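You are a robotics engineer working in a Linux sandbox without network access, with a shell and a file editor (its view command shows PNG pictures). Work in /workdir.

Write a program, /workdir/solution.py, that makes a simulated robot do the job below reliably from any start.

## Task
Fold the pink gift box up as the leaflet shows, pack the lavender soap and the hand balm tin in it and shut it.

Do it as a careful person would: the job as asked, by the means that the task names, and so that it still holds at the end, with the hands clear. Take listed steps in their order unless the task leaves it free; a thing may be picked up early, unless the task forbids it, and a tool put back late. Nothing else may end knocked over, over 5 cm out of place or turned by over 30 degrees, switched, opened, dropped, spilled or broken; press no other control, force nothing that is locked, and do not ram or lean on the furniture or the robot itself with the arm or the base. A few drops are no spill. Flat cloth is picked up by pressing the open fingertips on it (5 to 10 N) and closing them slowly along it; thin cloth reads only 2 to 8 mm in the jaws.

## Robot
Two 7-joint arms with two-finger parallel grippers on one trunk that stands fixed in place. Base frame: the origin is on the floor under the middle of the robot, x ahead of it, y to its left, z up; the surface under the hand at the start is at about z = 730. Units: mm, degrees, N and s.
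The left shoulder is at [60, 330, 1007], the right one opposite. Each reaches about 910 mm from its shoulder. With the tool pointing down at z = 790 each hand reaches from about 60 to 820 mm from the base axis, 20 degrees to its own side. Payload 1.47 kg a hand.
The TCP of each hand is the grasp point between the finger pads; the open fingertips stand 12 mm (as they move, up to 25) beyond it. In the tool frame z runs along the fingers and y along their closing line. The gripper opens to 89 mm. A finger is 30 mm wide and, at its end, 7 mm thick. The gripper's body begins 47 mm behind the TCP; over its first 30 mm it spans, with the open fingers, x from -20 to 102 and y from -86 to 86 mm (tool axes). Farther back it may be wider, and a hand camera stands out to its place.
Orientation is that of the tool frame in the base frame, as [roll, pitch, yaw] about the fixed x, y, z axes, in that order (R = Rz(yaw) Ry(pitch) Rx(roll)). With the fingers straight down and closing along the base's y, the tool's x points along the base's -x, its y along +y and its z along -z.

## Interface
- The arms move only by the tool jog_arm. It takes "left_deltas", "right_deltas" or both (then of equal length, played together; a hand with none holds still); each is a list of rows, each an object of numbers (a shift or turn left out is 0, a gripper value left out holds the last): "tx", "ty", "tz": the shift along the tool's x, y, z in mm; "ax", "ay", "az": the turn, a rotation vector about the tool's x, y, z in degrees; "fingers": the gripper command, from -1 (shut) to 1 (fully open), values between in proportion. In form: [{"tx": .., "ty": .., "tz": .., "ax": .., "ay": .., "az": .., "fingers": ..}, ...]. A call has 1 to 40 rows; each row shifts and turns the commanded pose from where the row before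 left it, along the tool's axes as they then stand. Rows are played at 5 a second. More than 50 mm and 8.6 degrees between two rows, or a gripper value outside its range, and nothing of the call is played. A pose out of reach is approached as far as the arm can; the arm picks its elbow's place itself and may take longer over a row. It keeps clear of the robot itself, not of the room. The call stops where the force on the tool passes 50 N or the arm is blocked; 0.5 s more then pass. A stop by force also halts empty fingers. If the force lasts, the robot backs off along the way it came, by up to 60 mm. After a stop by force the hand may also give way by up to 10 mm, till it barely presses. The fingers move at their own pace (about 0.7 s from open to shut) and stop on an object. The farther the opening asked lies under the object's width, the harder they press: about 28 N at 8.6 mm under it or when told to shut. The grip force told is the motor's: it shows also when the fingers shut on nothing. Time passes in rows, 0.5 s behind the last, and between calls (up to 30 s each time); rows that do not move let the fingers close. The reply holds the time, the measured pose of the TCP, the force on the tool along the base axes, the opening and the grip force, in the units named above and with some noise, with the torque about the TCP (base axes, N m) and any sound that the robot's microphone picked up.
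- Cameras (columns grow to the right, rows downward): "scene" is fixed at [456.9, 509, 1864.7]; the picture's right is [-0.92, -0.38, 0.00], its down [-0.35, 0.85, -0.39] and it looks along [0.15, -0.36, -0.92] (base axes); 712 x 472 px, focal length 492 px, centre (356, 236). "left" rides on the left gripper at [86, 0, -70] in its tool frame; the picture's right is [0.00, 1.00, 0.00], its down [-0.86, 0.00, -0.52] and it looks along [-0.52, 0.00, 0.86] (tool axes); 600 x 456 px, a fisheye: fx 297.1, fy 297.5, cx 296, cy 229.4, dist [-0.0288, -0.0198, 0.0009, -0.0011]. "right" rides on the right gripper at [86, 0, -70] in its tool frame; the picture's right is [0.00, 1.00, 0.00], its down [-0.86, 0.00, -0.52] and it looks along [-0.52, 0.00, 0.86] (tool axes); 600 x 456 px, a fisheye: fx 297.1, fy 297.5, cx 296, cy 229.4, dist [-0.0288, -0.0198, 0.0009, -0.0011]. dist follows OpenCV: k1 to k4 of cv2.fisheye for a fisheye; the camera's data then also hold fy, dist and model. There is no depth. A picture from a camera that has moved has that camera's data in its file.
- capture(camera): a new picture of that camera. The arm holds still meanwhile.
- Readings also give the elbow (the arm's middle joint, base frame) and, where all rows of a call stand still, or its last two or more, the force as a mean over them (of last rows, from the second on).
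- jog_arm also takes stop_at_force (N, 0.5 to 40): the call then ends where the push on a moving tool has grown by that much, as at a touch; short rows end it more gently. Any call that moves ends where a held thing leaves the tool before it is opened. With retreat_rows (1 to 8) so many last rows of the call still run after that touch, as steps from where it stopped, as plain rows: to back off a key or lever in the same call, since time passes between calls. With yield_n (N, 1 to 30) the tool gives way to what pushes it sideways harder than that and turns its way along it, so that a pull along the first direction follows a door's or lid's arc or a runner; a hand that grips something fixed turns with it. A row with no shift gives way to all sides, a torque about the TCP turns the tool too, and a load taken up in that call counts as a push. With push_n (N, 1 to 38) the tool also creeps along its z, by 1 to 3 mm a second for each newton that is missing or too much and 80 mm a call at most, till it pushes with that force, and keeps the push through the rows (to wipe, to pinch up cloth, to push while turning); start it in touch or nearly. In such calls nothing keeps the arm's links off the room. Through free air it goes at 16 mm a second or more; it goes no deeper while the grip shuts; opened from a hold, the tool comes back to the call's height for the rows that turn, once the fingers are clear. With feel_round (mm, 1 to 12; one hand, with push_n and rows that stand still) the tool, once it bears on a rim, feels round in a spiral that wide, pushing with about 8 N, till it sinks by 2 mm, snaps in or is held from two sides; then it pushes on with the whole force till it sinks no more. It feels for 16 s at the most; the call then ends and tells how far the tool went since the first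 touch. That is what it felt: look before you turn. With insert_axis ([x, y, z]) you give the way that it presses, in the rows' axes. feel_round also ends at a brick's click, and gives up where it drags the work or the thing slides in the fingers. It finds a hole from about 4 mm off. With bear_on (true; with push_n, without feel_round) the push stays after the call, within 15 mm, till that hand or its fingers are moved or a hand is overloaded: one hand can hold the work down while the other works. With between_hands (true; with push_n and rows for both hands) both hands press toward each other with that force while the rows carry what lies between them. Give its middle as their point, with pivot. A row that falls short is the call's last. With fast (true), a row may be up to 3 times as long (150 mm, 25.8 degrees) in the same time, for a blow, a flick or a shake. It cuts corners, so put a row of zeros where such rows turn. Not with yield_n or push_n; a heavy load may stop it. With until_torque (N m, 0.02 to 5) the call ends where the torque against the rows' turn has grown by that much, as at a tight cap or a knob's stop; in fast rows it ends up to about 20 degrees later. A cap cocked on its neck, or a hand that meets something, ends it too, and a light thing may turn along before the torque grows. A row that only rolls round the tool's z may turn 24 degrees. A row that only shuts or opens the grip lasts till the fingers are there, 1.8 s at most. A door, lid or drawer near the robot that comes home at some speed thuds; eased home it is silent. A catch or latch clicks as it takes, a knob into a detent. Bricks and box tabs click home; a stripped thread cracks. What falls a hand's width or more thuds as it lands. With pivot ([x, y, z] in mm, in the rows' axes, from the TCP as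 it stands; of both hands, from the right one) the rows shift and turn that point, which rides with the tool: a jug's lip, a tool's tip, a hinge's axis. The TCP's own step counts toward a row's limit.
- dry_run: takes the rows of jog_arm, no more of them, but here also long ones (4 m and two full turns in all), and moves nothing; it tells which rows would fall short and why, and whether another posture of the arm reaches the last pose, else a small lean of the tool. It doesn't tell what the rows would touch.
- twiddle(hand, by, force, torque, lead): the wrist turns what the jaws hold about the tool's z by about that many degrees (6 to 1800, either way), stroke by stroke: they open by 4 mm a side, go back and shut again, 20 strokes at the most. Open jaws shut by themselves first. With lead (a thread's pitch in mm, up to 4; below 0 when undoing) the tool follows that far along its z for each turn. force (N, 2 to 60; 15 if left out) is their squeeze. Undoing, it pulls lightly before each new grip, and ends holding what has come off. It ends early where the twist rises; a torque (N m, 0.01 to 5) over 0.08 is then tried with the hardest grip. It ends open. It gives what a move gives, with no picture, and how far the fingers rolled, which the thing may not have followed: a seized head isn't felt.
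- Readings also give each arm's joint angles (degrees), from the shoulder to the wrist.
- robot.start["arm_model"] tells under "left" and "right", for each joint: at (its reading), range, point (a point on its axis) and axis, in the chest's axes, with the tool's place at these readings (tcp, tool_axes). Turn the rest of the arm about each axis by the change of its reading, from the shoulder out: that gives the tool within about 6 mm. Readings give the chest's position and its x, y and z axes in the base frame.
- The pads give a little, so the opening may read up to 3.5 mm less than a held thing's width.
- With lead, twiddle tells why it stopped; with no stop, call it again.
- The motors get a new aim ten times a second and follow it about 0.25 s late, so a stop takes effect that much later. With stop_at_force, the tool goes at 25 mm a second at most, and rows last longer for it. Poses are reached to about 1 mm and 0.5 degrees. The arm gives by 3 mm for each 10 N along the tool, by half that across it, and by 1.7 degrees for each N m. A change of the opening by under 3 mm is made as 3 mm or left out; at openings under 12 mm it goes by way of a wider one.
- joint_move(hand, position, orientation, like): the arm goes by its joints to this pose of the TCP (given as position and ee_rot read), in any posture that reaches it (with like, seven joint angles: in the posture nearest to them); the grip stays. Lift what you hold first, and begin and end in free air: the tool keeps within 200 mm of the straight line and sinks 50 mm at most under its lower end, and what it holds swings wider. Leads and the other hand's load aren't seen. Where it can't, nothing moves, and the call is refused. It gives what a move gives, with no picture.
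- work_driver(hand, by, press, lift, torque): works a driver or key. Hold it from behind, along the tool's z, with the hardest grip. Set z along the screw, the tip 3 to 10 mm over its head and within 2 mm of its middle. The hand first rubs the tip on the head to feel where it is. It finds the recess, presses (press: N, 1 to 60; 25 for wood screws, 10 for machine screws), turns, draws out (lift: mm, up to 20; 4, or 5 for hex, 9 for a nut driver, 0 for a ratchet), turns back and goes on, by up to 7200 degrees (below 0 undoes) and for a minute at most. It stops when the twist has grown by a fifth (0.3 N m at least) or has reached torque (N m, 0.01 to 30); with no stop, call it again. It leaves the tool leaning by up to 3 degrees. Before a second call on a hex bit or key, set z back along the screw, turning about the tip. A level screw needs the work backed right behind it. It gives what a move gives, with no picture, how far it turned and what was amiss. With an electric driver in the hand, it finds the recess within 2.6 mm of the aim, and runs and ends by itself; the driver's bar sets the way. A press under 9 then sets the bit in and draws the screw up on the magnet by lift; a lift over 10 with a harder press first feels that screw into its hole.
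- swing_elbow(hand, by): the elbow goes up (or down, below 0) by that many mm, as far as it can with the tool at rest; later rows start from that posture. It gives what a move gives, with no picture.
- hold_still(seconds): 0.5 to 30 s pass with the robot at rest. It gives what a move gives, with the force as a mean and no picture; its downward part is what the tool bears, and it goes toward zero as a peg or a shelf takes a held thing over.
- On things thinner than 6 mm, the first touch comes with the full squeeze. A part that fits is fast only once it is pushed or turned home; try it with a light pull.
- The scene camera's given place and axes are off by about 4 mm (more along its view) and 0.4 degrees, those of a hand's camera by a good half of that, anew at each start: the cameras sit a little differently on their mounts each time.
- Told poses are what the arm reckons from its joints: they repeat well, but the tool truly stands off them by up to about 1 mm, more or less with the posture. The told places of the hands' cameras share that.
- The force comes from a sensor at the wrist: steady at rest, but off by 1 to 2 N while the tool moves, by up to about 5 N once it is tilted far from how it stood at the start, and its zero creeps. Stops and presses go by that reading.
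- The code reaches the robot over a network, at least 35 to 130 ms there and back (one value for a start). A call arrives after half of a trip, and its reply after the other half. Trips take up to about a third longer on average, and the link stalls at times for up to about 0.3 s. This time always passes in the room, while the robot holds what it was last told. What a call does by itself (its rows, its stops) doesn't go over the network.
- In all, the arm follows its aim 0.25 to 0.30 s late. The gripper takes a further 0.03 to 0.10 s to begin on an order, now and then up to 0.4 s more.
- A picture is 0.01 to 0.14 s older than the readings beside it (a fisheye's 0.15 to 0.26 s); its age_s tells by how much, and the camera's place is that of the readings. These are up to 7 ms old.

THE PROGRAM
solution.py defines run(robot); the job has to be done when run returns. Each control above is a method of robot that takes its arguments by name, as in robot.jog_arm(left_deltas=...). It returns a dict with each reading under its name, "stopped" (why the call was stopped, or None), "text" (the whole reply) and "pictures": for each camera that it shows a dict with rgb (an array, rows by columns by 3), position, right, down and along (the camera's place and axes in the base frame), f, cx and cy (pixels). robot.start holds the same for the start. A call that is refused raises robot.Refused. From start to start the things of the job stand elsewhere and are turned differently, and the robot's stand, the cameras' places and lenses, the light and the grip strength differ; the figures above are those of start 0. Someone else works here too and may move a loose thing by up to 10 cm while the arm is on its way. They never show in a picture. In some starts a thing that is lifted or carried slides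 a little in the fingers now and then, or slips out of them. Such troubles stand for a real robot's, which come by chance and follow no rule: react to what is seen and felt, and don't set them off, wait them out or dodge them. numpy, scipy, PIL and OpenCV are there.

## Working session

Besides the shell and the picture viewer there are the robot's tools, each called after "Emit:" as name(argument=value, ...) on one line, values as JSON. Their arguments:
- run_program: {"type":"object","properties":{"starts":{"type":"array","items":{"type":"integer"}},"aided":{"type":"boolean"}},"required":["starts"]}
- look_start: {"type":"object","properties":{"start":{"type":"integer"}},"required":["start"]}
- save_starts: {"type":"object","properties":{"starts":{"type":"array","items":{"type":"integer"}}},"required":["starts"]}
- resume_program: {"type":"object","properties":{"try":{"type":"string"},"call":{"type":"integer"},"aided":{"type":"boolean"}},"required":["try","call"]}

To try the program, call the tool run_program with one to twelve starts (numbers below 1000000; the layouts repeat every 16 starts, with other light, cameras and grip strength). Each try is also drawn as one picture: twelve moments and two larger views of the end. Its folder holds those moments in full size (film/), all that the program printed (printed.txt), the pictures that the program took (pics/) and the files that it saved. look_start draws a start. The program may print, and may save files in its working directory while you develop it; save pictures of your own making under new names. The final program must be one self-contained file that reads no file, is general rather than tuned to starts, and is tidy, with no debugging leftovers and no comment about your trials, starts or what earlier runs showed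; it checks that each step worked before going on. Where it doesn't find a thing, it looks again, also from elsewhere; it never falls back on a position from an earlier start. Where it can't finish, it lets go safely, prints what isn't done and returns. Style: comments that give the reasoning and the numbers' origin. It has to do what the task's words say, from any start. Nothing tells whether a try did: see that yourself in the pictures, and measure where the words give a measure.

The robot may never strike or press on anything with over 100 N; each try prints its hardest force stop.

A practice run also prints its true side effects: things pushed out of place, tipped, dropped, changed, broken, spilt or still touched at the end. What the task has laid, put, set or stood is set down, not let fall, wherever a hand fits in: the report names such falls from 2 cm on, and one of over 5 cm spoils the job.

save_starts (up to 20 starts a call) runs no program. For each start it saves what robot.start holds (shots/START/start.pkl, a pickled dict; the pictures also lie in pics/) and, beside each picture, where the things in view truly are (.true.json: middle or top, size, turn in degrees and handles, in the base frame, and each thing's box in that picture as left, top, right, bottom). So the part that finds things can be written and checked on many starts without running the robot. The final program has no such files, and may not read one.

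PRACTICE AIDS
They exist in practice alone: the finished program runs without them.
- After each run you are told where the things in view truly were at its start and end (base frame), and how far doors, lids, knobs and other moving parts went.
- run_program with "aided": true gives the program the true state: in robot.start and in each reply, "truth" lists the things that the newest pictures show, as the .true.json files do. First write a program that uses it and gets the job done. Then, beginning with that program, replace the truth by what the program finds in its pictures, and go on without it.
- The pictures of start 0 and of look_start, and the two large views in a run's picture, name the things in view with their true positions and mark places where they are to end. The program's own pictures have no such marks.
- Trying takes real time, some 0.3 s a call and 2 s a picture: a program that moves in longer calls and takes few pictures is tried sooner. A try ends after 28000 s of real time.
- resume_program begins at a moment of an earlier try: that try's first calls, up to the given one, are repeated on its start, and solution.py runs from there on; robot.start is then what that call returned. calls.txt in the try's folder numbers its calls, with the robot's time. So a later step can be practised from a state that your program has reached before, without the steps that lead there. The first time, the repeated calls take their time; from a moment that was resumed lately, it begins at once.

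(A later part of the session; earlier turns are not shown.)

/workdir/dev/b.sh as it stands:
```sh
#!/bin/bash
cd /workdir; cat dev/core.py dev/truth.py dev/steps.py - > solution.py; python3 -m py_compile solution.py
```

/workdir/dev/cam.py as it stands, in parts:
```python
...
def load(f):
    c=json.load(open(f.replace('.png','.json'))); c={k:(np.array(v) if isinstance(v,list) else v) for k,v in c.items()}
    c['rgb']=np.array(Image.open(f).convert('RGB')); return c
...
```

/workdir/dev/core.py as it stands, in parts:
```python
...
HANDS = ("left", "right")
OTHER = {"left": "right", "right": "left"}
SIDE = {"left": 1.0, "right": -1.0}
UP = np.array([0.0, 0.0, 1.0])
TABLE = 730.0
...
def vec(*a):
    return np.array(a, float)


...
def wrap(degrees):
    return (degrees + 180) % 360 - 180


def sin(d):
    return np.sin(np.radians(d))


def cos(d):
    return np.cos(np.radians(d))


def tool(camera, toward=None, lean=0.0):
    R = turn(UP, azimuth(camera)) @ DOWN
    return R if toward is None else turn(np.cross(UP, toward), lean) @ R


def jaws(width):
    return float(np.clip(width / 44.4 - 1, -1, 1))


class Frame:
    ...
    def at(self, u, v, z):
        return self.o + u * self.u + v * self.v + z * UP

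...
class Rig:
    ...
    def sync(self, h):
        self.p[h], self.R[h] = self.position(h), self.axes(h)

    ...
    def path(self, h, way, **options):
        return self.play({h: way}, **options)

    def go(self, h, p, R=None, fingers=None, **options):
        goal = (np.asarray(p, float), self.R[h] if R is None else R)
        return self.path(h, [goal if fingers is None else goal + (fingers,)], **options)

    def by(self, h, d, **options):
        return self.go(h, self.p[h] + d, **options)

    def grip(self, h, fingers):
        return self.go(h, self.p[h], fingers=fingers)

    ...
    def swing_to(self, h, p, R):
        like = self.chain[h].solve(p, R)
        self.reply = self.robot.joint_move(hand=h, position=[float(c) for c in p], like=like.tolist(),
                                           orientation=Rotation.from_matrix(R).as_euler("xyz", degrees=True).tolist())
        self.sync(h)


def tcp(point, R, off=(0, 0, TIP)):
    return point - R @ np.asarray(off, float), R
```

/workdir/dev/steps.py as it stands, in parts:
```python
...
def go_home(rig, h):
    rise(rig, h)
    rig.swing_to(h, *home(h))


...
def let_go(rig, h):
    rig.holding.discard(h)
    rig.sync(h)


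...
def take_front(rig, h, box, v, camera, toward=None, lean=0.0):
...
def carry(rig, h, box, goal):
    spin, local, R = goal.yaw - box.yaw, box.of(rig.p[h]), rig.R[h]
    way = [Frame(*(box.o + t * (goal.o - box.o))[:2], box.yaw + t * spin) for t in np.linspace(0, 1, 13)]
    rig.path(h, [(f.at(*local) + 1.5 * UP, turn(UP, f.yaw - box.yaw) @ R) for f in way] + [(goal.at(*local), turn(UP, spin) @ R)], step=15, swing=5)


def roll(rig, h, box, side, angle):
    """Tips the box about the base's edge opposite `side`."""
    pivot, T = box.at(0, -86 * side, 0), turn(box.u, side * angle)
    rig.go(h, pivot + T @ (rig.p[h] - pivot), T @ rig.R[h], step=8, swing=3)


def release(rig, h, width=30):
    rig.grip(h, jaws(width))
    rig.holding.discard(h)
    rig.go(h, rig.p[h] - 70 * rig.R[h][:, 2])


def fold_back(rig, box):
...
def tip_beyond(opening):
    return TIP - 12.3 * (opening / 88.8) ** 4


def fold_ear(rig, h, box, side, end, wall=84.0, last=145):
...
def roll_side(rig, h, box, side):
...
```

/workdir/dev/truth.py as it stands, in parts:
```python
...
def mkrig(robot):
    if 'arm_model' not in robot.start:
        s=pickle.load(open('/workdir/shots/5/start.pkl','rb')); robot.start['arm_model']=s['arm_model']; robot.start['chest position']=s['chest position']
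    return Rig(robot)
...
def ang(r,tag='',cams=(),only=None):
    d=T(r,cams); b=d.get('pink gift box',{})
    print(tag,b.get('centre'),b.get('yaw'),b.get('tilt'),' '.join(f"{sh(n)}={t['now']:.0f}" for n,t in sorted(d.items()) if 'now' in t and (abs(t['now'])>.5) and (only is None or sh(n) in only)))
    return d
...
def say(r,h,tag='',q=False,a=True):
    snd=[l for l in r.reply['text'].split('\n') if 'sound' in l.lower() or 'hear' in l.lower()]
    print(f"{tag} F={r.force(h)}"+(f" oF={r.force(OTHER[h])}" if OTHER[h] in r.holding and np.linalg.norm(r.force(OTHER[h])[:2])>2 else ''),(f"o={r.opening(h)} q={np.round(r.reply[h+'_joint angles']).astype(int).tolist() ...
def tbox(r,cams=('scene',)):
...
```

```bash
cd /workdir && cat dev/truth.py && cat dev/steps.py && tail -40 solution.py
```

```text
import pickle
np.set_printoptions(precision=1,suppress=True,linewidth=200)
def mkrig(robot):
    if 'arm_model' not in robot.start:
        s=pickle.load(open('/workdir/shots/5/start.pkl','rb')); robot.start['arm_model']=s['arm_model']; robot.start['chest position']=s['chest position']
    return Rig(robot)
def T(r,cams=()):
    d={t['name']:t for t in r.reply.get('truth',[])}
    for c in cams:
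        for t in r.robot.capture(camera=c).get('truth',[]): d[t['name']]=t
    return d
def sh(n): return ''.join(w[0] for w in n.split()[3:]) if len(n.split())>4 else n.split()[-1]
def ang(r,tag='',cams=(),only=None):
    d=T(r,cams); b=d.get('pink gift box',{})
    print(tag,b.get('centre'),b.get('yaw'),b.get('tilt'),' '.join(f"{sh(n)}={t['now']:.0f}" for n,t in sorted(d.items()) if 'now' in t and (abs(t['now'])>.5) and (only is None or sh(n) in only)))
    return d
LAST={}
def angs(r):
    d=T(r); b=d.get('pink gift box',{}); now={sh(n):round(t['now']) for n,t in sorted(d.items()) if 'now' in t}
    if b: now['box']=(*[int(c) for c in b['centre']],int(b['yaw']),b['tilt'])
    o=' '.join(f'{k}={v}' for k,v in now.items() if LAST.get(k,0)!=v).replace(', ',','); LAST.update(now); return o
def say(r,h,tag='',q=False,a=True):
    snd=[l for l in r.reply['text'].split('\n') if 'sound' in l.lower() or 'hear' in l.lower()]
    print(f"{tag} F={r.force(h)}"+(f" oF={r.force(OTHER[h])}" if OTHER[h] in r.holding and np.linalg.norm(r.force(OTHER[h])[:2])>2 else ''),(f"o={r.opening(h)} q={np.round(r.reply[h+'_joint angles']).astype(int).tolist()}" if q else ''),(r.reply['stopped'] or '')[:60],snd or '',angs(r) if a else '')
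def tbox(r,cams=('scene',)):
    d=T(r,cams); b=d['pink gift box']; y=np.radians(b['yaw']+90)
    ref={'back wall':(51,0),'front wall':(-51,0),'left outer wall':(0,85.8),'right outer wall':(0,-85.8)}
    A=[(0,0)];Q=[b['centre'][:2]]
    for n,p in ref.items():
        if 'pink gift box '+n in d: A.append(p);Q.append(d['pink gift box '+n]['pivot'][:2])
    A=np.array(A,float)@[1,1j];Q=np.array(Q)@[1,1j]
    k=np.sum((Q-Q.mean())*np.conj(A-A.mean()))+5000*np.exp(1j*y); k/=abs(k); c=Q.mean()-k*A.mean()
    return Frame(c.real,c.imag,np.degrees(np.angle(k)))
X, Y = vec(1, 0, 0), vec(0, 1, 0)


def home(h):
    return vec(450, 330 * SIDE[h], TABLE + 260), tool(X)


def rise(rig, h):
    if rig.p[h][2] < TABLE + 250:
        rig.go(h, vec(*rig.p[h][:2], TABLE + 260))


def go_home(rig, h):
    rise(rig, h)
    rig.swing_to(h, *home(h))


def come_over(rig, h, p, R):
    rise(rig, h)
    rig.swing_to(h, vec(*p[:2], TABLE + 270), R)


def land(rig, h):
    rig.tare(h)
    if not rig.feel(h, -25 * UP):
        raise Trouble("nothing under the fingers")


def press(rig, hands, newtons):
    rig.holding.update(hands)
    for _ in range(10):
        miss = {h: rig.force(h) - newtons * UP for h in hands}
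        if all(np.linalg.norm(m) < 1 + newtons / 15 for m in miss.values()):
            break
        rig.play({h: [(rig.p[h] + np.clip(miss[h] / (4, 4, 2.5), -3.5, 3.5), rig.R[h])] for h in hands})


def let_go(rig, h):
    rig.holding.discard(h)
    rig.sync(h)


SPOTS = [(u, v) for u in (-85, 0, 82, 180) for v in (-55, 0, 55)] + [(0, v) for v in (-180, -118, 118, 180)]


def drag(rig, box, goal):
    spin = wrap(goal.yaw - box.yaw)
    way = [Frame(*(box.o + t * (goal.o - box.o))[:2], box.yaw + t * spin) for t in np.linspace(0, 1, 13)]
    track = {s: np.array([f.at(*s, 0) for f in way]) for s in SPOTS}
    def fit(s, h):
        p = track[s]
        return min(p[:, 0].min() - EDGE - 30, 660 - np.linalg.norm(p[:, :2] - (60, 330 * SIDE[h]), axis=1).max())
    pair = max(((a, b) for a in SPOTS for b in SPOTS if fit(a, "left") > 0 and fit(b, "right") > 0),
               key=lambda ab: (track[ab[0]] - track[ab[1]])[:, 1].min())
    spot = dict(zip(HANDS, pair)); print(spot)
    R = tool(heading(-spin / 2))
    rig.play({h: [(track[spot[h]][0] + 150 * UP, R, -1.0), (track[spot[h]][0] + (TIP + 10) * UP, R)] for h in HANDS})
    for h in HANDS:
        land(rig, h)
    press(rig, HANDS, 10); say(rig,h,'pressed')
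    rig.play({h: [(vec(*p[:2], rig.p[h][2]), turn(UP, f.yaw - box.yaw) @ R) for p, f in zip(track[spot[h]], way)] for h in HANDS}, step=12, swing=4)
    say(rig, h, 'dragged', q=True)
    rig.play({h: [(rig.p[h] + 15 * UP, rig.R[h])] for h in HANDS}, step=5)
    rig.holding.clear()


def corner(point, R, facing):
    """Pose that puts the shut fingertips' edge on the side `facing` at `point`."""
    return tcp(point, R, (0, 6 * np.sign(R[:, 1] @ facing), TIP))


def wall_pose(box, end, v, camera, angle, radius, lean):
    out = end * box.u
    point = box.at(end * 51, v, 0.8) + radius * (cos(angle) * out + sin(angle) * UP) + 0.8 * (sin(angle) * out - cos(angle) * UP)
    return corner(point, tool(camera, out, lean), -out)


def fold_front(rig, box):
    A, B = "left", "right"
    RA = tool(box.u, box.v, 40)
    pose = lambda *a: wall_pose(box, -1, -35, -box.v, *a)
    start = pose(-9, 85, 45)
    come_over(rig, B, *start)
    rig.play({A: [tcp(box.at(35, 40, 100), RA), tcp(box.at(35, 40, 15), RA)], B: [(start[0] + 120 * UP, start[1]), (start[0] + 50 * UP, start[1])]})
    land(rig, A)
    press(rig, [A], 15); say(rig,A,'hold',q=True)
    rig.tare(B)
    rig.path(B, [start, pose(-14, 55, 45)], step=15); say(rig,B,'under',q=True)
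    for a in list(range(0,140,20))+[135,142,148,152,155,158]:
        a0=a-10 if a<=120 else a
        f=lambda a: pose(a, np.interp(a, (40, 100), (54, 45)), np.interp(a, (90, 150), (45, 28)))
        rig.path(B, [f(a0),f(a)], step=8); say(rig,B,f'a{a}')
        if a>=135 and rig.force(B)[2]>7: break
    rig.path(B, [f(b) for b in range(a,65,-8)]); rig.by(B,-20*box.u); say(rig,B,'off',q=True)
    let_go(rig,A); rig.by(A,30*UP)


def take_front(rig, h, box, v, camera, toward=None, lean=0.0):
    R = turn(box.v, -3) @ tool(camera, toward, lean)
    p, R = tcp(box.at(-53, v, 34), R)
    come_over(rig, h, p - 110 * R[:, 2], R)
    rig.path(h, [(p - 110 * R[:, 2], R, jaws(52)), (p, R)])
    rig.grip(h, -1.0); say(rig,h,'gripped',q=True)
    rig.holding.add(h)


def carry(rig, h, box, goal):
    spin, local, R = goal.yaw - box.yaw, box.of(rig.p[h]), rig.R[h]
    way = [Frame(*(box.o + t * (goal.o - box.o))[:2], box.yaw + t * spin) for t in np.linspace(0, 1, 13)]
    rig.path(h, [(f.at(*local) + 1.5 * UP, turn(UP, f.yaw - box.yaw) @ R) for f in way] + [(goal.at(*local), turn(UP, spin) @ R)], step=15, swing=5)


def roll(rig, h, box, side, angle):
    """Tips the box about the base's edge opposite `side`."""
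    pivot, T = box.at(0, -86 * side, 0), turn(box.u, side * angle)
    rig.go(h, pivot + T @ (rig.p[h] - pivot), T @ rig.R[h], step=8, swing=3)


def release(rig, h, width=30):
    rig.grip(h, jaws(width))
    rig.holding.discard(h)
    rig.go(h, rig.p[h] - 70 * rig.R[h][:, 2])


def fold_back(rig, box):
    A, B = "left", "right"
    RA = tool(-box.u, -box.v, 30)
    pose = lambda *a: wall_pose(box, 1, 30, -box.v, *a)
    start = pose(-3, 235, 35)
    come_over(rig, B, *start)
    rig.play({A: [tcp(box.at(0, -162, 150), RA) + (-1.0,), tcp(box.at(0, -162, 15), RA)], B: [(start[0] + 180 * UP, start[1], -1.0), (start[0] + 50 * UP, start[1])]})
    land(rig, A)
    press(rig, [A], 15); say(rig,A,'hold',q=True)
    rig.tare(B)
    f=lambda a: pose(a, np.interp(a, (0, 40, 55, 70, 82, 95), (210, 202, 190, 170, 120, 48)), np.interp(a, (0, 30, 70, 95, 150), (38, 55, 58, 48, 28)))
    a0=-5
    rig.path(B, [start, f(a0)], step=10); say(rig,B,'under',q=True)
    for a in [30,50,60,65,70,75,80,90,135,148,152,155,158]:
        rig.path(B, [f(b) for b in np.linspace(a0,a,int((a-a0)/4)+2)[1:]], step=15); say(rig,B,f'a{a}'); a0=a
        if a>=135 and rig.force(B)[2]>8: break
    rig.path(B, [pose(b,48,np.interp(b,(70,95,150),(55,48,28))) for b in range(a,65,-8)]); rig.by(B,50*box.u); say(rig,B,'off',q=True)
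    let_go(rig,A); rig.by(A,30*UP)


def tip_beyond(opening):
    return TIP - 12.3 * (opening / 88.8) ** 4


def fold_ear(rig, h, box, side, end, wall=84.0, last=145):
    out, inward = side * box.v, -end * box.u
    hinge = box.at(end * (51 + 15 / np.tan(np.radians(wall))), side * 83.4, 11)

    def pose(angle, radius, edge):
        yaw = 0.6 * max(0, angle - 90) if end > 0 else 0
        toward = cos(yaw) * out + sin(yaw) * inward
        across = cos(yaw) * inward - sin(yaw) * out
        R = tool(end * across, toward, 48)
        point = hinge + radius * (cos(angle) * out + sin(angle) * inward) + 1.6 * (sin(angle) * out - cos(angle) * inward)
        return tcp(point - edge * across + 4 * toward, R)

    start = pose(-35, 42, 15)
    rig.path(h, [(start[0] + 70 * out + 70 * UP, start[1], -1.0), (start[0] + 25 * out + 10 * UP, start[1]), start])
    rig.path(h, [pose(a, 38, 15) for a in range(-30, 91, 10)], step=10); say(rig,h,'ear90',q=True)
    rig.path(h, [pose(90, 32, -15)] + [pose(a, 32, -15) for a in np.linspace(100, last, 6)], step=10); say(rig,h,'earmax')
    rig.robot.capture(camera='scene')
    rig.path(h, [pose(a, 32, -15) for a in np.linspace(last, 90, 6)] + [(pose(90, 32, -15)[0] + 70 * out + 30 * UP, pose(90, 32, -15)[1])], step=15); say(rig,h,'off')


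def roll_side(rig, h, box, side):
    out, holder = side * box.v, OTHER[h]

    def pose(angle, radius, opening, lean):
        R = tool(-box.u, out, lean)
        point = box.at(-8, side * 85.8, 0.8) + radius * (cos(angle) * out + sin(angle) * UP) + 1.5 * (sin(angle) * out - cos(angle) * UP)
        return tcp(point, R, (0, np.sign(R[:, 1] @ out) * opening / 2, tip_beyond(opening))) + (jaws(opening),)

    start = pose(3.5, 150, 0, 46)
    rig.path(h, [(start[0] + 60 * UP,) + start[1:], start])
    roll(rig, holder, box, side, 9); say(rig,holder,'rolled')
    rig.path(h, [pose(4.5, 120, 0, 46), pose(10, 120, 0, 50)], step=10)
    roll(rig, holder, box, side, -9); say(rig,holder,'unrolled')
    keys = np.array([(10,120,0,50),(40,112,0,58),(55,85,0,58),(65,54,0,55),(75,52,16,52),(90,52,32,48),(90,40,32,42),(90,30,32,30),(90,24,32,15),(90,22,24,8),(90,22,16,3),(90,22,12,0)],float)
    for i,(a, b) in enumerate(zip(keys, keys[1:])):
        rig.path(h, [pose(*(a + t * (b - a))) for t in (.25,.5,.75,1)], step=10); say(rig,h,f'{b}')
        if i in(4,6,10): rig.robot.capture(camera='scene')
    p,R,_=pose(90,22,6,0); rig.go(h,p,R); rig.grip(h,-1.0); say(rig,h,'pinch',q=True); print(rig.reply['text'][:200])
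    rig.grip(h,jaws(24)); say(rig,h,'open'); rig.by(h,70*UP)
    rig.robot.capture(camera='scene')
    rig.path(h, [pose(a, 32, -15) for a in np.linspace(last, 90, 6)] + [(pose(90, 32, -15)[0] + 70 * out + 30 * UP, pose(90, 32, -15)[1])], step=15); say(rig,h,'off')


def roll_side(rig, h, box, side):
    out, holder = side * box.v, OTHER[h]

    def pose(angle, radius, opening, lean):
        R = tool(-box.u, out, lean)
        point = box.at(-8, side * 85.8, 0.8) + radius * (cos(angle) * out + sin(angle) * UP) + 1.5 * (sin(angle) * out - cos(angle) * UP)
        return tcp(point, R, (0, np.sign(R[:, 1] @ out) * opening / 2, tip_beyond(opening))) + (jaws(opening),)

    start = pose(3.5, 150, 0, 46)
    rig.path(h, [(start[0] + 60 * UP,) + start[1:], start])
    roll(rig, holder, box, side, 9); say(rig,holder,'rolled')
    rig.path(h, [pose(4.5, 120, 0, 46), pose(10, 120, 0, 50)], step=10)
    roll(rig, holder, box, side, -9); say(rig,holder,'unrolled')
    keys = np.array([(10,120,0,50),(40,112,0,58),(55,85,0,58),(65,54,0,55),(75,52,16,52),(90,52,32,48),(90,40,32,42),(90,30,32,30),(90,24,32,15),(90,22,24,8),(90,22,16,3),(90,22,12,0)],float)
    for i,(a, b) in enumerate(zip(keys, keys[1:])):
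        rig.path(h, [pose(*(a + t * (b - a))) for t in (.25,.5,.75,1)], step=10); say(rig,h,f'{b}')
        if i in(4,6,10): rig.robot.capture(camera='scene')
    p,R,_=pose(90,22,6,0); rig.go(h,p,R); rig.grip(h,-1.0); say(rig,h,'pinch',q=True); print(rig.reply['text'][:200])
    rig.grip(h,jaws(24)); say(rig,h,'open'); rig.by(h,70*UP)
EDGE=395
def run(robot):
    r=mkrig(robot); A,B='left','right'
    box=tbox(r); goal=Frame(EDGE+200,-30,180)
    take_front(r,B,box,-40,-box.v)
    carry(r,B,box,goal); say(r,B,'carried',q=True)
    release(r,B)
    box=tbox(r); print(box.o,box.yaw)
    fold_back(r,box)
    for h in HANDS: go_home(r,h)
    box=tbox(r); print('MARK',r.reply['time'])
    take_front(r,B,box,35,-box.v,box.v,40)
    carry(r,B,box,Frame(EDGE+130,0,box.yaw+wrap(180-box.yaw))); say(r,B,'carried',q=True)
    box=tbox(r); print(box.o,box.yaw)
    fold_ear(r,A,box,-1,-1,87); fold_ear(r,A,box,-1,1,82)
    roll_side(r,A,box,-1)
    go_home(r,A); ang(r,'end',['scene'])
```

View /workdir/shots/5/pics/000_scene.png

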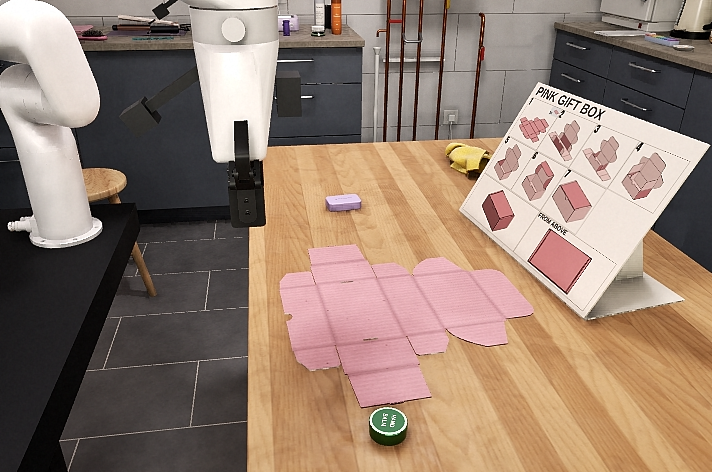

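```bash
cd /workdir && ls shots/5 shots/5/pics runs | head -60; python3 -c "
import json
d=json.load(open('shots/5/pics/000_scene.true.json'))
for t in d: print(t)
" | cut -c1-600
```

```text
runs:
002_start5
003_start5
004_start5
005_start5
006_start5
007_start5
008_start5
009_start5
010_start5
011_start5
012_start5
013_start5
014_start5
015_start5
016_start5
017_start5
018_start5
019_start5
020_start5
021_start5
022_start5

shots/5:
pics
start.pkl

shots/5/pics:
000_left.json
000_left.png
000_left.true.json
000_right.json
000_right.png
000_right.true.json
000_scene.json
000_scene.png
000_scene.true.json
time_s
things
```

```bash
cd /workdir && python3 - <<'E'
s=open('dev/steps.py').read()
s=s.replace('''def rise(rig, h):
    if rig.p[h][2] < TABLE + 250:
        rig.go(h, vec(*rig.p[h][:2], TABLE + 260))
''','''def aloft(h, p):
    shoulder = vec(60, 330 * SIDE[h], TABLE + 260)
    d = vec(*p[:2], TABLE + 260) - shoulder
    return shoulder + d * min(1, 570 / np.linalg.norm(d))


def rise(rig, h):
    p = rig.p[h]
    if p[2] < TABLE + 250:
        rig.path(h, [(vec(*p[:2], max(p[2], TABLE + 150)), rig.R[h]), (aloft(h, p), rig.R[h])])
''').replace("rig.swing_to(h, vec(*p[:2], TABLE + 270), R)","rig.swing_to(h, aloft(h, p), R)")
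open('dev/steps.py','w').write(s)
E
cat > dev/m1.py <<'E'
EDGE=395
def run(robot):
    r=mkrig(robot); A,B='left','right'
    box=tbox(r); goal=Frame(EDGE+200,-30,180)
    take_front(r,B,box,-40,-box.v)
    carry(r,B,box,goal); say(r,B,'carried',q=True)
    release(r,B)
    box=tbox(r); print(box.o,box.yaw)
    fold_back(r,box)
    for h in HANDS: go_home(r,h)
    box=tbox(r); print('MARK',r.reply['time'])
    take_front(r,B,box,35,-box.v,box.v,40)
    carry(r,B,box,Frame(EDGE+130,0,box.yaw+wrap(180-box.yaw))); say(r,B,'carried',q=True)
    box=tbox(r); print(box.o,box.yaw)
    fold_ear(r,A,box,-1,-1,87); fold_ear(r,A,box,-1,1,82)
    roll_side(r,A,box,-1)
    go_home(r,A); ang(r,'end',['scene'])
E
dev/b.sh < dev/m1.py
```

```text
(no output)
```

Emit:
resume_program(try="018_start5", call=50, aided=true)

```text
start 5: the program crashed; ended at 136 s after 34 calls; force stops 0; side effects: none; picture: runs/023_start5/film.png
truly, at the start (base frame, mm): pink gift box middle [568.0, 11.0, 731.0], turned -86.0 degrees; lavender soap middle [601.0, 408.0, 739.0], turned 7.0 degrees; pink gift box inside top [572.0, 11.0, 732.0], turned -86.0 degrees; hand balm tin middle [562.0, -248.0, 739.0], turned -109.0 degrees; pink gift box right front ear middle [496.0, -100.0, 731.0], turned to -0.0 degrees (shut 90.0, open 0.0); pink gift box right inner wall middle [581.0, -172.0, 731.0], turned to -0.0 degrees (shut 90.0, open 0.0); pink gift box right wall top middle [579.0, -139.0, 731.0], turned to -0.0 degrees (shut 90.0, open 0.0); pink gift box right outer wall middle [577.0, -106.0, 731.0], turned to -0.0 degrees (shut 90.0, open 0.0); pink gift box front wall middle [487.0, 5.0, 731.0], turned to 0.0 degrees (shut 90.0, open 0.0); pink gift box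 right back ear middle [656.0, -89.0, 731.0], turned to 0.0 degrees (shut 90.0, open 0.0); pink gift box left front ear middle [481.0, 111.0, 731.0], turned to -0.0 degrees (shut 90.0, open 0.0); pink gift box back wall middle [650.0, 16.0, 731.0], turned to -0.0 degrees (shut 90.0, open 0.0); pink gift box right lid wing middle [739.0, -78.0, 731.0], turned to 0.0 degrees (shut 90.0, open 0.0); pink gift box left outer wall middle [560.0, 128.0, 731.0], turned to -0.0 degrees (shut 90.0, open 0.0)
truly, at the end (base frame, mm): pink gift box middle [595.0, -30.0, 731.0], turned 91.0 degrees; lavender soap middle [601.0, 408.0, 739.0], turned 7.0 degrees; pink gift box inside top [591.0, -30.0, 732.0], turned 91.0 degrees; pink gift box right inner wall middle [592.0, 153.0, 731.0], turned to 0.2 degrees (shut 90.0, open 0.0); pink gift box right wall top middle [593.0, 120.0, 731.0], turned to -0.2 degrees (shut 90.0, open 0.0); pink gift box right outer wall middle [593.0, 87.0, 731.0], turned to 0.0 degrees (shut 90.0, open 0.0); pink gift box right front ear middle [652.0, 76.0, 760.0], turned to -9.8 degrees (shut 90.0, open 0.0); pink gift box right back ear middle [534.0, 75.0, 759.0], turned to -3.8 degrees (shut 90.0, open 0.0); pink gift box back wall middle [537.0, -31.0, 761.0], turned to 77.0 degrees (shut 90.0, open 0.0); pink gift box lid middle [519.0, -31.0, 840.0], turned to 0.6 degrees (shut 90.0, open 0.0); pink gift box left lid wing middle [521.0, -132.0, 841.0], turned to 0.1 degrees (shut 90.0, open 0.0); pink gift box left back ear middle [537.0, -137.0, 759.0], turned to -3.8 degrees (shut 90.0, open 0.0); pink gift box right lid wing middle [518.0, 69.0, 841.0], turned to 0.1 degrees (shut 90.0, open 0.0); pink gift box tuck flap middle [503.0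, -31.0, 916.0], turned to 1.2 degrees (shut 90.0, open 0.0); pink gift box left outer wall middle [597.0, -147.0, 731.0], turned to 0.0 degrees (shut 90.0, open 0.0); pink gift box front wall middle [650.0, -29.0, 761.0], turned to 82.4 degrees (shut 90.0, open 0.0)
truly, parts that move: pink gift box right front ear turns from 90 (shut) to 0 (open) degrees: -0 at the start, -9.8 to -0 on the way, -9.8 at the end; pink gift box right inner wall turns from 90 (shut) to 0 (open) degrees: -0 at the start, -0 to 1.5 on the way, 0.2 at the end; pink gift box right wall top turns from 90 (shut) to 0 (open) degrees: -0 at the start, -0.3 to 1.3 on the way, -0.2 at the end; pink gift box right outer wall turns from 90 (shut) to 0 (open) degrees: -0 at the start, -0.8 to 0.6 on the way, 0 at the end; pink gift box front wall turns from 90 (shut) to 0 (open) degrees: 0 at the start, 0 to 87 on the way, 82.4 at the end; pink gift box right back ear turns from 90 (shut) to 0 (open) degrees: 0 at the start, -14.6 to 0.2 on the way, -3.8 at the end; pink gift box left front ear turns from 90 (shut) to 0 (open) degrees: -0 at the start, -9.8 to -0 on the way, -9.8 at the end; pink gift box back wall turns from 90 (shut) to 0 (open) degrees: -0 at the start, -0 to 149.2 on the way, 77 at the end
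pped F=[ 0.7 -0.5  2.3] o=2.1 q=[20, 16, 18, 131, -13, 32, 138]   fw=87 lfe=-10 rfe=-10 box=(480,2,731,-89,0)
carried F=[ 0.4 -0.1  1.3] o=2.1 q=[10, 63, 38, 58, -34, 71, -46]   box=(595,-31,731,90,0)
[595. -31. 730.] 180.0
hold F=[-0.3  0.1 13.9] o=0.0 q=[4, 35, 8, 110, 45, 37, -26]   fw=82
under F=[ 0.  -0.3  0. ] o=0.0 q=[1, 25, 54, 152, -108, 50, 60]   bw=1 lid=1 box=(596,-31,731,90,0)
a30 F=[ 0.1  0.2 -0.2]    bw=21 lid=13 riw=2 row=-1 rwt=1 tf=4 box=(596,-31,737,90,2)
a50 F=[ 0.2 -0.1  0.1]    bw=42 lid=12 riw=0 row=1 rwt=0 box=(596,-31,732,90,1)
a60 F=[ 0.1  0.5 -0.2]    bw=52 row=0 box=(596,-31,731,90,0)
a65 F=[ 0.1  0.4 -0.1]    bw=57 lid=11
a70 F=[0.3 0.2 0.1]    bw=63 tf=3
a75 F=[0.2 0.5 0. ]    bw=69 lid=10 tf=1
a80 F=[ 0.3  0.3 -0.1]    bw=75 lid=8
a90 F=[-0.4  0.   0.5]    bw=89 lid=3
a135 F=[-1.   0.1  0.7]    bw=133 lid=1
a148 F=[-3.6 -2.   4.9]    bw=144 lbe=-4 rbe=-4
a152 F=[-4.3 -2.8  6.3]    bw=147 lbe=-10 rbe=-10 box=(597,-31,731,90,0)
a155 F=[-5.1 -3.   8.2]    bw=149 lbe=-15 rbe=-15
off F=[0.8 0.2 0.1] o=0.0 q=[-3, 24, 49, 144, -122, 57, 58]   bw=78 lbe=-4 rbe=-4
Traceback (most recent call last):
  File "solution.py", line 427, in run
    fold_back(r,box)
    ~~~~~~~~~^^^^^^^
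  File "solution.py", line 373, in fold_back
    let_go(rig,A); rig.by(A,30*UP)
                   ~~~~~~^^^^^^^^^
  File "solution.py", line 175, in by
    return self.go(h, self.p[h] + d, **options)
           ~~~~~~~^^^^^^^^^^^^^^^^^^^^^^^^^^^^^
  File "solution.py", line 172, in go
    return self.path(h, [goal if fingers is None else goal + (fingers,)], **options)
           ~~~~~~~~~^^^^^^^^^^^^^^^^^^^^^^^^^^^^^^^^^^^^^^^^^^^^^^^^^^^^^^^^^^^^^^^^
  File "solution.py", line 168, in path
    return self.play({h: way}, **options)
           ~~~~~~~~~^^^^^^^^^^^^^^^^^^^^^
  File "solution.py", line 164, in play
    raise Trouble(f"the {h} hand fell short of its aim: {self.reply['text'][:300]}")
<run_path>.Trouble: the left hand fell short of its aim: time: 136.0
left_position: [592.2, 144.0, 774.6]
left_ee_rot: [149.8, -0.4, 0.0]
left_wrist_force: [-0.3, 0.3, 0.1]
left_wrist_torque: [-0.04, -0.06, -0.01]
left_opening: 0.0
left_grip_force: 22.5
left_joint angles: [4.7, 32.2, 7.2, 110.5, 43.0, 39.5, -23.8]
left_elbow: [259.1, 307.0, 1227.0]
right_
```

```bash
cd /workdir && tail -3 runs/023_start5/calls.txt | cut -c1-200; python3 - <<'E'
s=open('dev/steps.py').read()
s=s.replace('''    rig.holding.discard(h)
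    rig.sync(h)
''','''    rig.holding.discard(h)
    rig.by(h, 40 * UP)
''').replace("let_go(rig,A); rig.by(A,30*UP)","let_go(rig,A)")
open('dev/steps.py','w').write(s)
E
cat > dev/m1.py <<'E'
EDGE=395
def run(robot):
    r=mkrig(robot); A,B='left','right'
    for h in HANDS: go_home(r,h)
    box=tbox(r); print('MARK',r.reply['time'])
    take_front(r,B,box,35,-box.v,box.v,40)
    carry(r,B,box,Frame(EDGE+130,0,box.yaw+wrap(180-box.yaw))); say(r,B,'carried',q=True)
    box=tbox(r); print(box.o,box.yaw)
    fold_ear(r,A,box,-1,-1,87); fold_ear(r,A,box,-1,1,78)
    roll_side(r,A,box,-1)
    go_home(r,A); ang(r,'end',['scene'])
E
dev/b.sh < dev/m1.py
```

```text
82 134.0 s jog_arm
83 135.1 s jog_arm
84 136.0 s jog_arm
```

Emit:
resume_program(try="023_start5", call=84, aided=true)

```text
start 5: the program ran to its end; ended at 206 s after 45 calls; force stops 0; side effects: gift box front is still touched; picture: runs/024_start5/film.png
truly, at the start (base frame, mm): pink gift box middle [568.0, 11.0, 731.0], turned -86.0 degrees; lavender soap middle [601.0, 408.0, 739.0], turned 7.0 degrees; pink gift box inside top [572.0, 11.0, 732.0], turned -86.0 degrees; hand balm tin middle [562.0, -248.0, 739.0], turned -109.0 degrees; pink gift box right front ear middle [496.0, -100.0, 731.0], turned to -0.0 degrees (shut 90.0, open 0.0); pink gift box right inner wall middle [581.0, -172.0, 731.0], turned to -0.0 degrees (shut 90.0, open 0.0); pink gift box right wall top middle [579.0, -139.0, 731.0], turned to -0.0 degrees (shut 90.0, open 0.0); pink gift box right outer wall middle [577.0, -106.0, 731.0], turned to -0.0 degrees (shut 90.0, open 0.0); pink gift box front wall middle [487.0, 5.0, 731.0], turned to 0.0 degrees (shut 90.0, open 0.0); pink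 gift box right back ear middle [656.0, -89.0, 731.0], turned to 0.0 degrees (shut 90.0, open 0.0); pink gift box left front ear middle [481.0, 111.0, 731.0], turned to -0.0 degrees (shut 90.0, open 0.0); pink gift box back wall middle [650.0, 16.0, 731.0], turned to -0.0 degrees (shut 90.0, open 0.0); pink gift box right lid wing middle [739.0, -78.0, 731.0], turned to 0.0 degrees (shut 90.0, open 0.0); pink gift box left outer wall middle [560.0, 128.0, 731.0], turned to -0.0 degrees (shut 90.0, open 0.0)
truly, at the end (base frame, mm): pink gift box middle [524.0, 0.0, 732.0], turned 90.0 degrees; lavender soap middle [601.0, 408.0, 739.0], turned 7.0 degrees; pink gift box inside top [520.0, 0.0, 733.0], turned 90.0 degrees; pink gift box front wall middle [577.0, 0.0, 763.0], turned to 86.2 degrees (shut 90.0, open 0.0); pink gift box left front ear middle [581.0, -105.0, 761.0], turned to -9.6 degrees (shut 90.0, open 0.0); pink gift box left outer wall middle [524.0, -117.0, 732.0], turned to 0.5 degrees (shut 90.0, open 0.0); pink gift box left wall top middle [524.0, -150.0, 732.0], turned to 1.2 degrees (shut 90.0, open 0.0); pink gift box back wall middle [462.0, 0.0, 760.0], turned to 68.1 degrees (shut 90.0, open 0.0); pink gift box left back ear middle [462.0, -105.0, 758.0], turned to -1.3 degrees (shut 90.0, open 0.0); pink gift box right front ear middle [556.0, 91.0, 763.0], turned to 70.5 degrees (shut 90.0, open 0.0); pink gift box left inner wall middle [524.0, -183.0, 734.0], turned to 1.0 degrees (shut 90.0, open 0.0); pink gift box left lid wing middle [430.0, -100.0, 835.0], turned to 0.1 degrees (shut 90.0, open 0.0); pink gift box lid middle [431.0, 0.0, 834.0], turned to 0.4 degrees (shut 90.0, open 0.0); pink gift box right back ear middle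 [482.0, 90.0, 766.0], turned to 74.1 degrees (shut 90.0, open 0.0); pink gift box right outer wall middle [525.0, 117.0, 734.0], turned to 4.8 degrees (shut 90.0, open 0.0); pink gift box right inner wall middle [524.0, 142.0, 771.0], turned to 1.4 degrees (shut 90.0, open 0.0)
truly, parts that move: pink gift box right front ear turns from 90 (shut) to 0 (open) degrees: -0 at the start, -9.8 to 137.5 on the way, 70.5 at the end; pink gift box right inner wall turns from 90 (shut) to 0 (open) degrees: -0 at the start, -0 to 13.7 on the way, 1.4 at the end; pink gift box right wall top turns from 90 (shut) to 0 (open) degrees: -0 at the start, -0.3 to 158.2 on the way, 95 at the end; pink gift box right outer wall turns from 90 (shut) to 0 (open) degrees: -0 at the start, -1.5 to 18.4 on the way, 4.8 at the end; pink gift box front wall turns from 90 (shut) to 0 (open) degrees: 0 at the start, 0 to 87.4 on the way, 86.2 at the end; pink gift box right back ear turns from 90 (shut) to 0 (open) degrees: 0 at the start, -14.6 to 144.6 on the way, 74.1 at the end; pink gift box left front ear turns from 90 (shut) to 0 (open) degrees: -0 at the start, -9.8 to -0 on the way, -9.6 at the end; pink gift box back wall turns from 90 (shut) to 0 (open) degrees: -0 at the start, -0 to 149.2 on the way, 68.1 at the end
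MARK 143.1
gripped F=[-0.3  0.2 -0.3] o=2.1 q=[-1, 46, 17, 91, 39, 47, -107]   bw=75 fw=86 lbe=-4 lfe=-10 rbe=-4 rfe=-10 tf=1 box=(595,-30,732,91,1)
carried F=[-0.5  0.3 -0.3] o=2.1 q=[-1, 37, 22, 108, 46, 38, -111]   box=(525,-1,732,90,1)
[524.8  -0.8 730. ] -179.80236399806785
ear90 F=[-0.3  0.5  0.2] o=0.0 q=[4, 34, 7, 116, 70, 47, -48]   rfe=88 box=(524,0,732,90,1)
earmax F=[-1.3  0.2  0.5]    rfe=138 box=(525,0,732,90,1)
off F=[-0.6 -0.2  0. ]    rfe=70
ear90 F=[-0.9  0.7  0.1] o=0.0 q=[6, 27, 6, 128, 76, 45, -54]   bw=78 rbe=88
earmax F=[-0.2  0.5  0.2]    bw=69 rbe=145 rfe=107 box=(524,0,732,90,1)
off F=[-0.6 -0.1  0.2]    bw=68 rbe=74 rfe=69 box=(525,0,732,90,1)
rolled F=[-0.4 -0.4  1.9]    fw=87 lbe=-2 lfe=-9 liw=1 low=6 lwt=1 box=(525,-2,747,90,8)
unrolled F=[-0.3  0.2  0.1]    fw=86 lbe=-1 lfe=-10 low=1 riw=6 row=11 rwt=6 box=(525,-1,732,90,1)
[ 40. 112.   0.  58.] F=[-0.4  0.5 -0.4]    rfe=70 riw=14 row=18 rwt=34 box=(524,-1,732,90,1)
[55. 85.  0. 58.] F=[-0.3  0.8  0.4]    riw=13 row=16 rwt=76
[65. 54.  0. 55.] F=[-0.5  0.7  0.7]    rbe=76 rfe=72 riw=11 row=10 rwt=120 box=(525,-1,732,90,1)
[75. 52. 16. 52.] F=[-0.9  0.7  1. ]    rbe=81 rfe=81 riw=9 row=12 rwt=126
[90. 52. 32. 48.] F=[-0.4  0.2  0.8]    rbe=82 rfe=86 riw=8 row=8 rwt=133 box=(524,0,732,90,1)
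[90. 40. 32. 42.] F=[-0.3 -0.4  1. ]    rbe=83 row=0 rwt=144 box=(524,0,732,90,0)
[90. 30. 32. 30.] F=[-0.5  0.4  1. ]    rbe=88 rfe=90 row=2 rwt=150 box=(525,-1,732,90,0)
[90. 24. 32. 15.] F=[-0.2  0.5  0.6]    rbe=90 rfe=92 riw=7 row=3 rwt=156
[90. 22. 24.  8.] F=[0.  0.3 1.2]    fw=87 rbe=92 rfe=93 row=2 rwt=158 box=(524,-1,732,90,0)
[90. 22. 16.  3.] F=[0.1 0.9 1.2]    rbe=91
[90. 22. 12.  0.] F=[-0.2  0.   0.7]    fw=86 rbe=90 rfe=92 box=(524,0,732,90,1)
pinch F=[ 0.4 -2.2  1.4] oF=[-1.4  2.4 -0.5] o=2.1 q=[42, 29, -16, 113, 12, 40, 20]   fw=87 rbe=89 row=-2 box=(524,1,732,90,0)
time: 199.6
left_position: [531.7, 83.3, 775.4]
left_ee_rot: [-179.8, 0.4, 0.3]
left_wrist_force: [0.4, -2.2, 1.4]
left_mean force: [0.12, -1.21, 0.99]
left_wrist_torque: [-0.07, -0.08, 0.15]
left_ope
open F=[-0.6  0.5  0.9]    low=0 rfe=91 riw=6 row=1 rwt=156 box=(525,0,732,90,1)
end [524.0, 0.0, 732.0] 90.0 1 bw=68 fw=86 lbe=-1 lfe=-10 liw=1 lwt=1 rbe=74 rfe=70 riw=1 row=5
```

```bash
cd /workdir && ls runs/024_start5/pics; python3 dev/mont.py runs/024_start5 'pics/*scene.png' 3 1.5 2>&1 | tail -3; sed -n 1,40p dev/mont.py
```

```text
114_scene.json
114_scene.png
120_scene.json
120_scene.png
125_scene.json
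125_scene.png
131_scene.json
131_scene.png
143_scene.json
143_scene.png
146_scene.json
146_scene.png
151_scene.json
151_scene.png
158_scene.json
158_scene.png
    run=sorted(glob.glob('runs/*'))[-1] if sys.argv[1]=='-' else glob.glob(f'runs/{int(sys.argv[1]):03d}_*')[0]
                                                                                   ~~~^^^^^^^^^^^^^
ValueError: invalid literal for int() with base 10: 'runs/024_start5'
import sys,glob
from PIL import Image
# usage: mont.py run pattern cols scale [first last]
run=sorted(glob.glob('runs/*'))[-1] if sys.argv[1]=='-' else glob.glob(f'runs/{int(sys.argv[1]):03d}_*')[0]
fs=sorted(glob.glob(f'{run}/{sys.argv[2]}'))
cols=int(sys.argv[3]); s=float(sys.argv[4])
if len(sys.argv)>5: fs=eval('fs['+sys.argv[5]+']') if ':' in sys.argv[5] else [fs[int(i)] for i in sys.argv[5].split(',')]
ims=[Image.open(f).convert('RGB') for f in fs]
if len(sys.argv)>6: ims=[i.crop(tuple(map(int,sys.argv[6].split(',')))) for i in ims]
ims=[i.resize((int(i.width*s),int(i.height*s)),Image.LANCZOS) for i in ims]
w=max(i.width for i in ims);h=max(i.height for i in ims)
W=Image.new('RGB',(w*cols,h*((len(ims)+cols-1)//cols)))
from PIL import ImageDraw
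for k,i in enumerate(ims):
    ImageDraw.Draw(i).text((2,2),fs[k].split('/')[-1][:-4],fill=(0,255,255)); W.paste(i,((k%cols)*w,(k//cols)*h))
W.save('dev/a.png'); print(run,len(fs),W.size)
```

```bash
cd /workdir && python3 dev/mont.py - 'pics/*scene.png' 3 1.3 1,2,3,4,5,7 220,120,600,460
```

```text
runs/024_start5 6 (1482, 884)
```

View /workdir/dev/a.png

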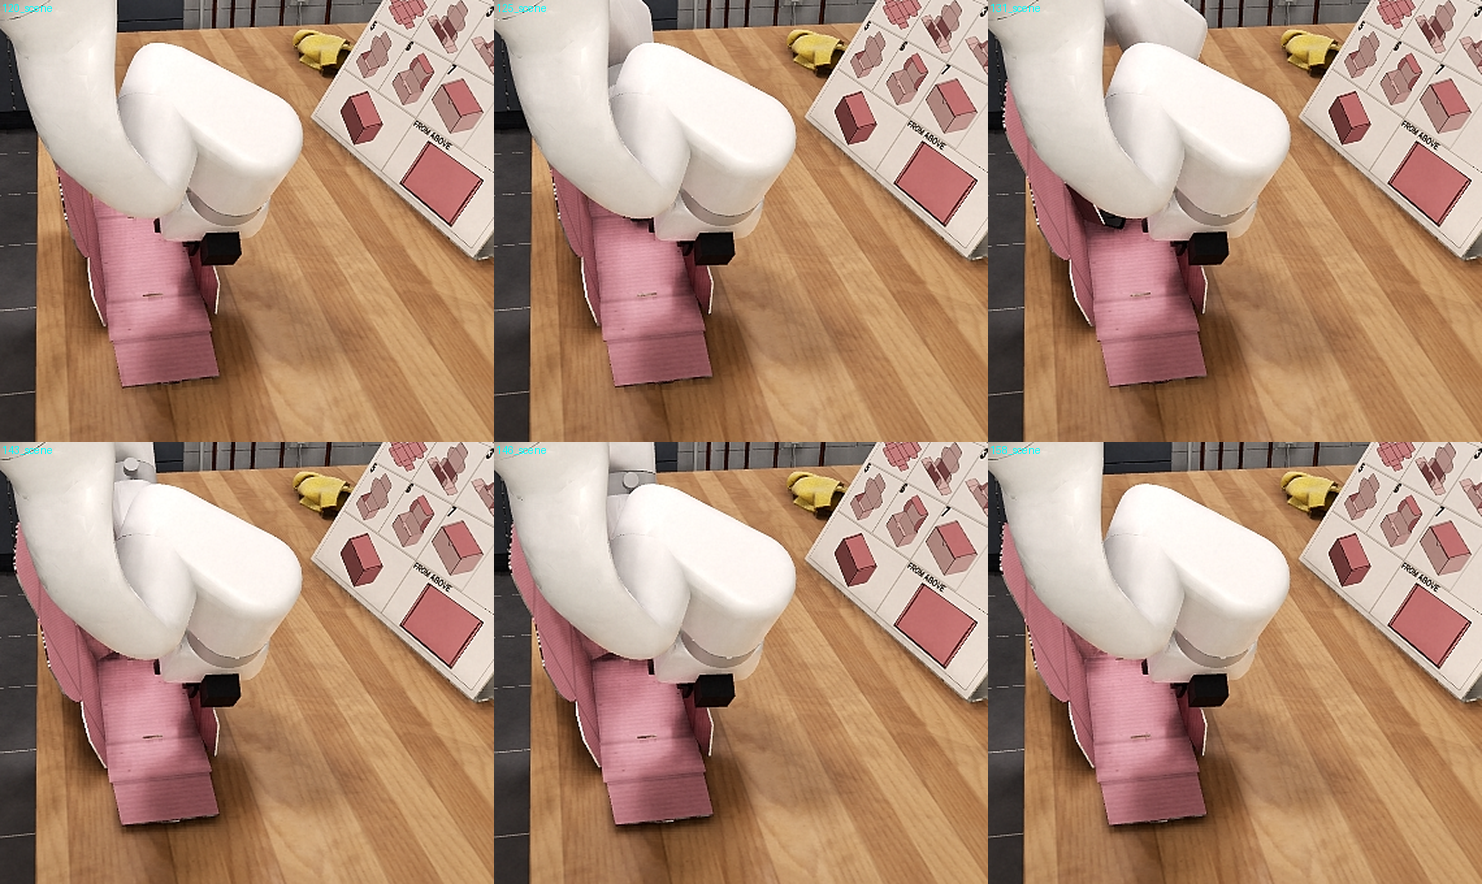

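```bash
cd /workdir
grep -n "" runs/024_start5/calls.txt | sed -n '84,112p' | tr '\n' ';' | cut -c1-900
python3 - <<'E'
s=open('dev/steps.py').read()
i=s.index('def fold_ear'); 
s=s[:i]+'''def fold_ear(rig, h, box, side, end, wall=84.0):
    out, inward = side * box.v, -end * box.u
    R = tool(-out, out, 62)
    flip = np.sign(R[:, 1] @ inward)
    hinge = box.at(end * (51 + 26 / np.tan(np.radians(wall))), side * 83.4, 26)

    def pose(along, depth, opening):
        """The inner finger's pad `depth` inside the wall's plane, its tip `along` beyond the hinge."""
        return tcp(hinge + along * out + depth * inward, R, (0, flip * opening / 2, tip_beyond(opening))) + (jaws(opening),)

    start = pose(36, -26, 0)
    rig.path(h, [(start[0] + 50 * out + 60 * UP,) + start[1:], start])
    rig.path(h, [pose(34, 0, 0), pose(28, 16, 22), pose(20, 26, 34)], step=8); say(rig,h,'e1',q=True)
    rig.path(h, [pose(0, 28, 34), pose(-14, 26, 32)], step=8); say(rig,h,'e2')
    rig.path(h, [pose(-17, 18, 22), pose(-17, 11, 13)], step=4); say(rig,h,'e3')
    rig.path(h, [pose(-17, 5, 0)]); rig.grip(h, -1.0); say(rig,h,'pinch',q=True)
    rig.robot.capture(camera='scene')
    rig.path(h, [pose(-17, 11, 16), pose(-14, 26, 32), pose(20, 28, 34), pose(70, 28, 34)], step=8); say(rig,h,'off')


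def roll_side(rig, h, box, side):
    out, holder = side * box.v, OTHER[h]

    def pose(angle, radius, opening, lean):
        R = tool(-box.u, out, lean)
        point = box.at(-6, side * 85.8, 0.8) + radius * (cos(angle) * out + sin(angle) * UP) + 1.5 * (sin(angle) * out - cos(angle) * UP)
        return tcp(point, R, (0, np.sign(R[:, 1] @ out) * opening / 2, tip_beyond(opening))) + (jaws(opening),)

    start = pose(3.5, 150, 0, 46)
    rig.path(h, [(start[0] + 60 * UP,) + start[1:], start])
    roll(rig, holder, box, side, 9); say(rig,holder,'rolled')
    rig.path(h, [pose(4.5, 115, 0, 46), pose(10, 115, 0, 50)], step=10)
    roll(rig, holder, box, side, -9); say(rig,holder,'unrolled')
    keys = np.array([(10,115,0,50),(35,103,0,62),(48,72,0,64),(62,52,0,60),(75,52,16,54),(90,52,32,48),(90,40,32,42),(90,30,32,30),(90,24,32,15),(90,22,24,8),(90,22,16,3),(90,22,12,0)],float)
    for i,(a, b) in enumerate(zip(keys, keys[1:])):
        rig.path(h, [pose(*(a + t * (b - a))) for t in (.25,.5,.75,1)], step=10); say(rig,h,f'{b}')
    p,R,_=pose(90,22,6,0); rig.go(h,p,R); rig.grip(h,-1.0); say(rig,h,'pinch',q=True)
    rig.grip(h,jaws(24)); say(rig,h,'open'); rig.by(h,70*UP)
'''
open('dev/steps.py','w').write(s)
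E
cat > dev/m1.py <<'E'
EDGE=395
def run(robot):
    r=mkrig(robot); A,B='left','right'
    for h in HANDS: go_home(r,h)
    box=tbox(r); print('MARK',r.reply['time'])
    take_front(r,B,box,35,-box.v,box.v,40)
    carry(r,B,box,Frame(EDGE+130,0,box.yaw+wrap(180-box.yaw))); say(r,B,'carried',q=True)
    box=tbox(r); print(box.o,box.yaw)
    fold_ear(r,A,box,-1,-1,87); fold_ear(r,A,box,-1,1,82)
    roll_side(r,A,box,-1)
    go_home(r,A); release(r,B); go_home(r,B); ang(r,'end',['scene'])
E
dev/b.sh < dev/m1.py
```

```text
84:84 136.0 s jog_arm;85:85 137.8 s jog_arm;86:86 139.3 s joint_move;87:87 141.0 s jog_arm;88:88 143.1 s joint_move;89:89 143.2 s capture;90:90 146.0 s joint_move;91:91 148.0 s jog_arm;92:92 149.2 s jog_arm;93:93 152.7 s jog_arm;94:94 152.8 s capture;95:95 155.5 s jog_arm;96:96 158.7 s jog_arm;97:97 161.1 s jog_arm;98:98 161.1 s capture;99:99 164.1 s jog_arm;100:100 165.9 s jog_arm;101:101 169.1 s jog_arm;102:102 171.5 s jog_arm;103:103 171.5 s capture;104:104 174.5 s jog_arm;105:105 176.1 s jog_arm;106:106 177.4 s jog_arm;107:107 179.2 s jog_arm;108:108 180.4 s jog_arm;109:109 182.6 s jog_arm;110:110 184.0 s jog_arm;111:111 185.3 s jog_arm;112:112 186.7 s jog_arm;
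```

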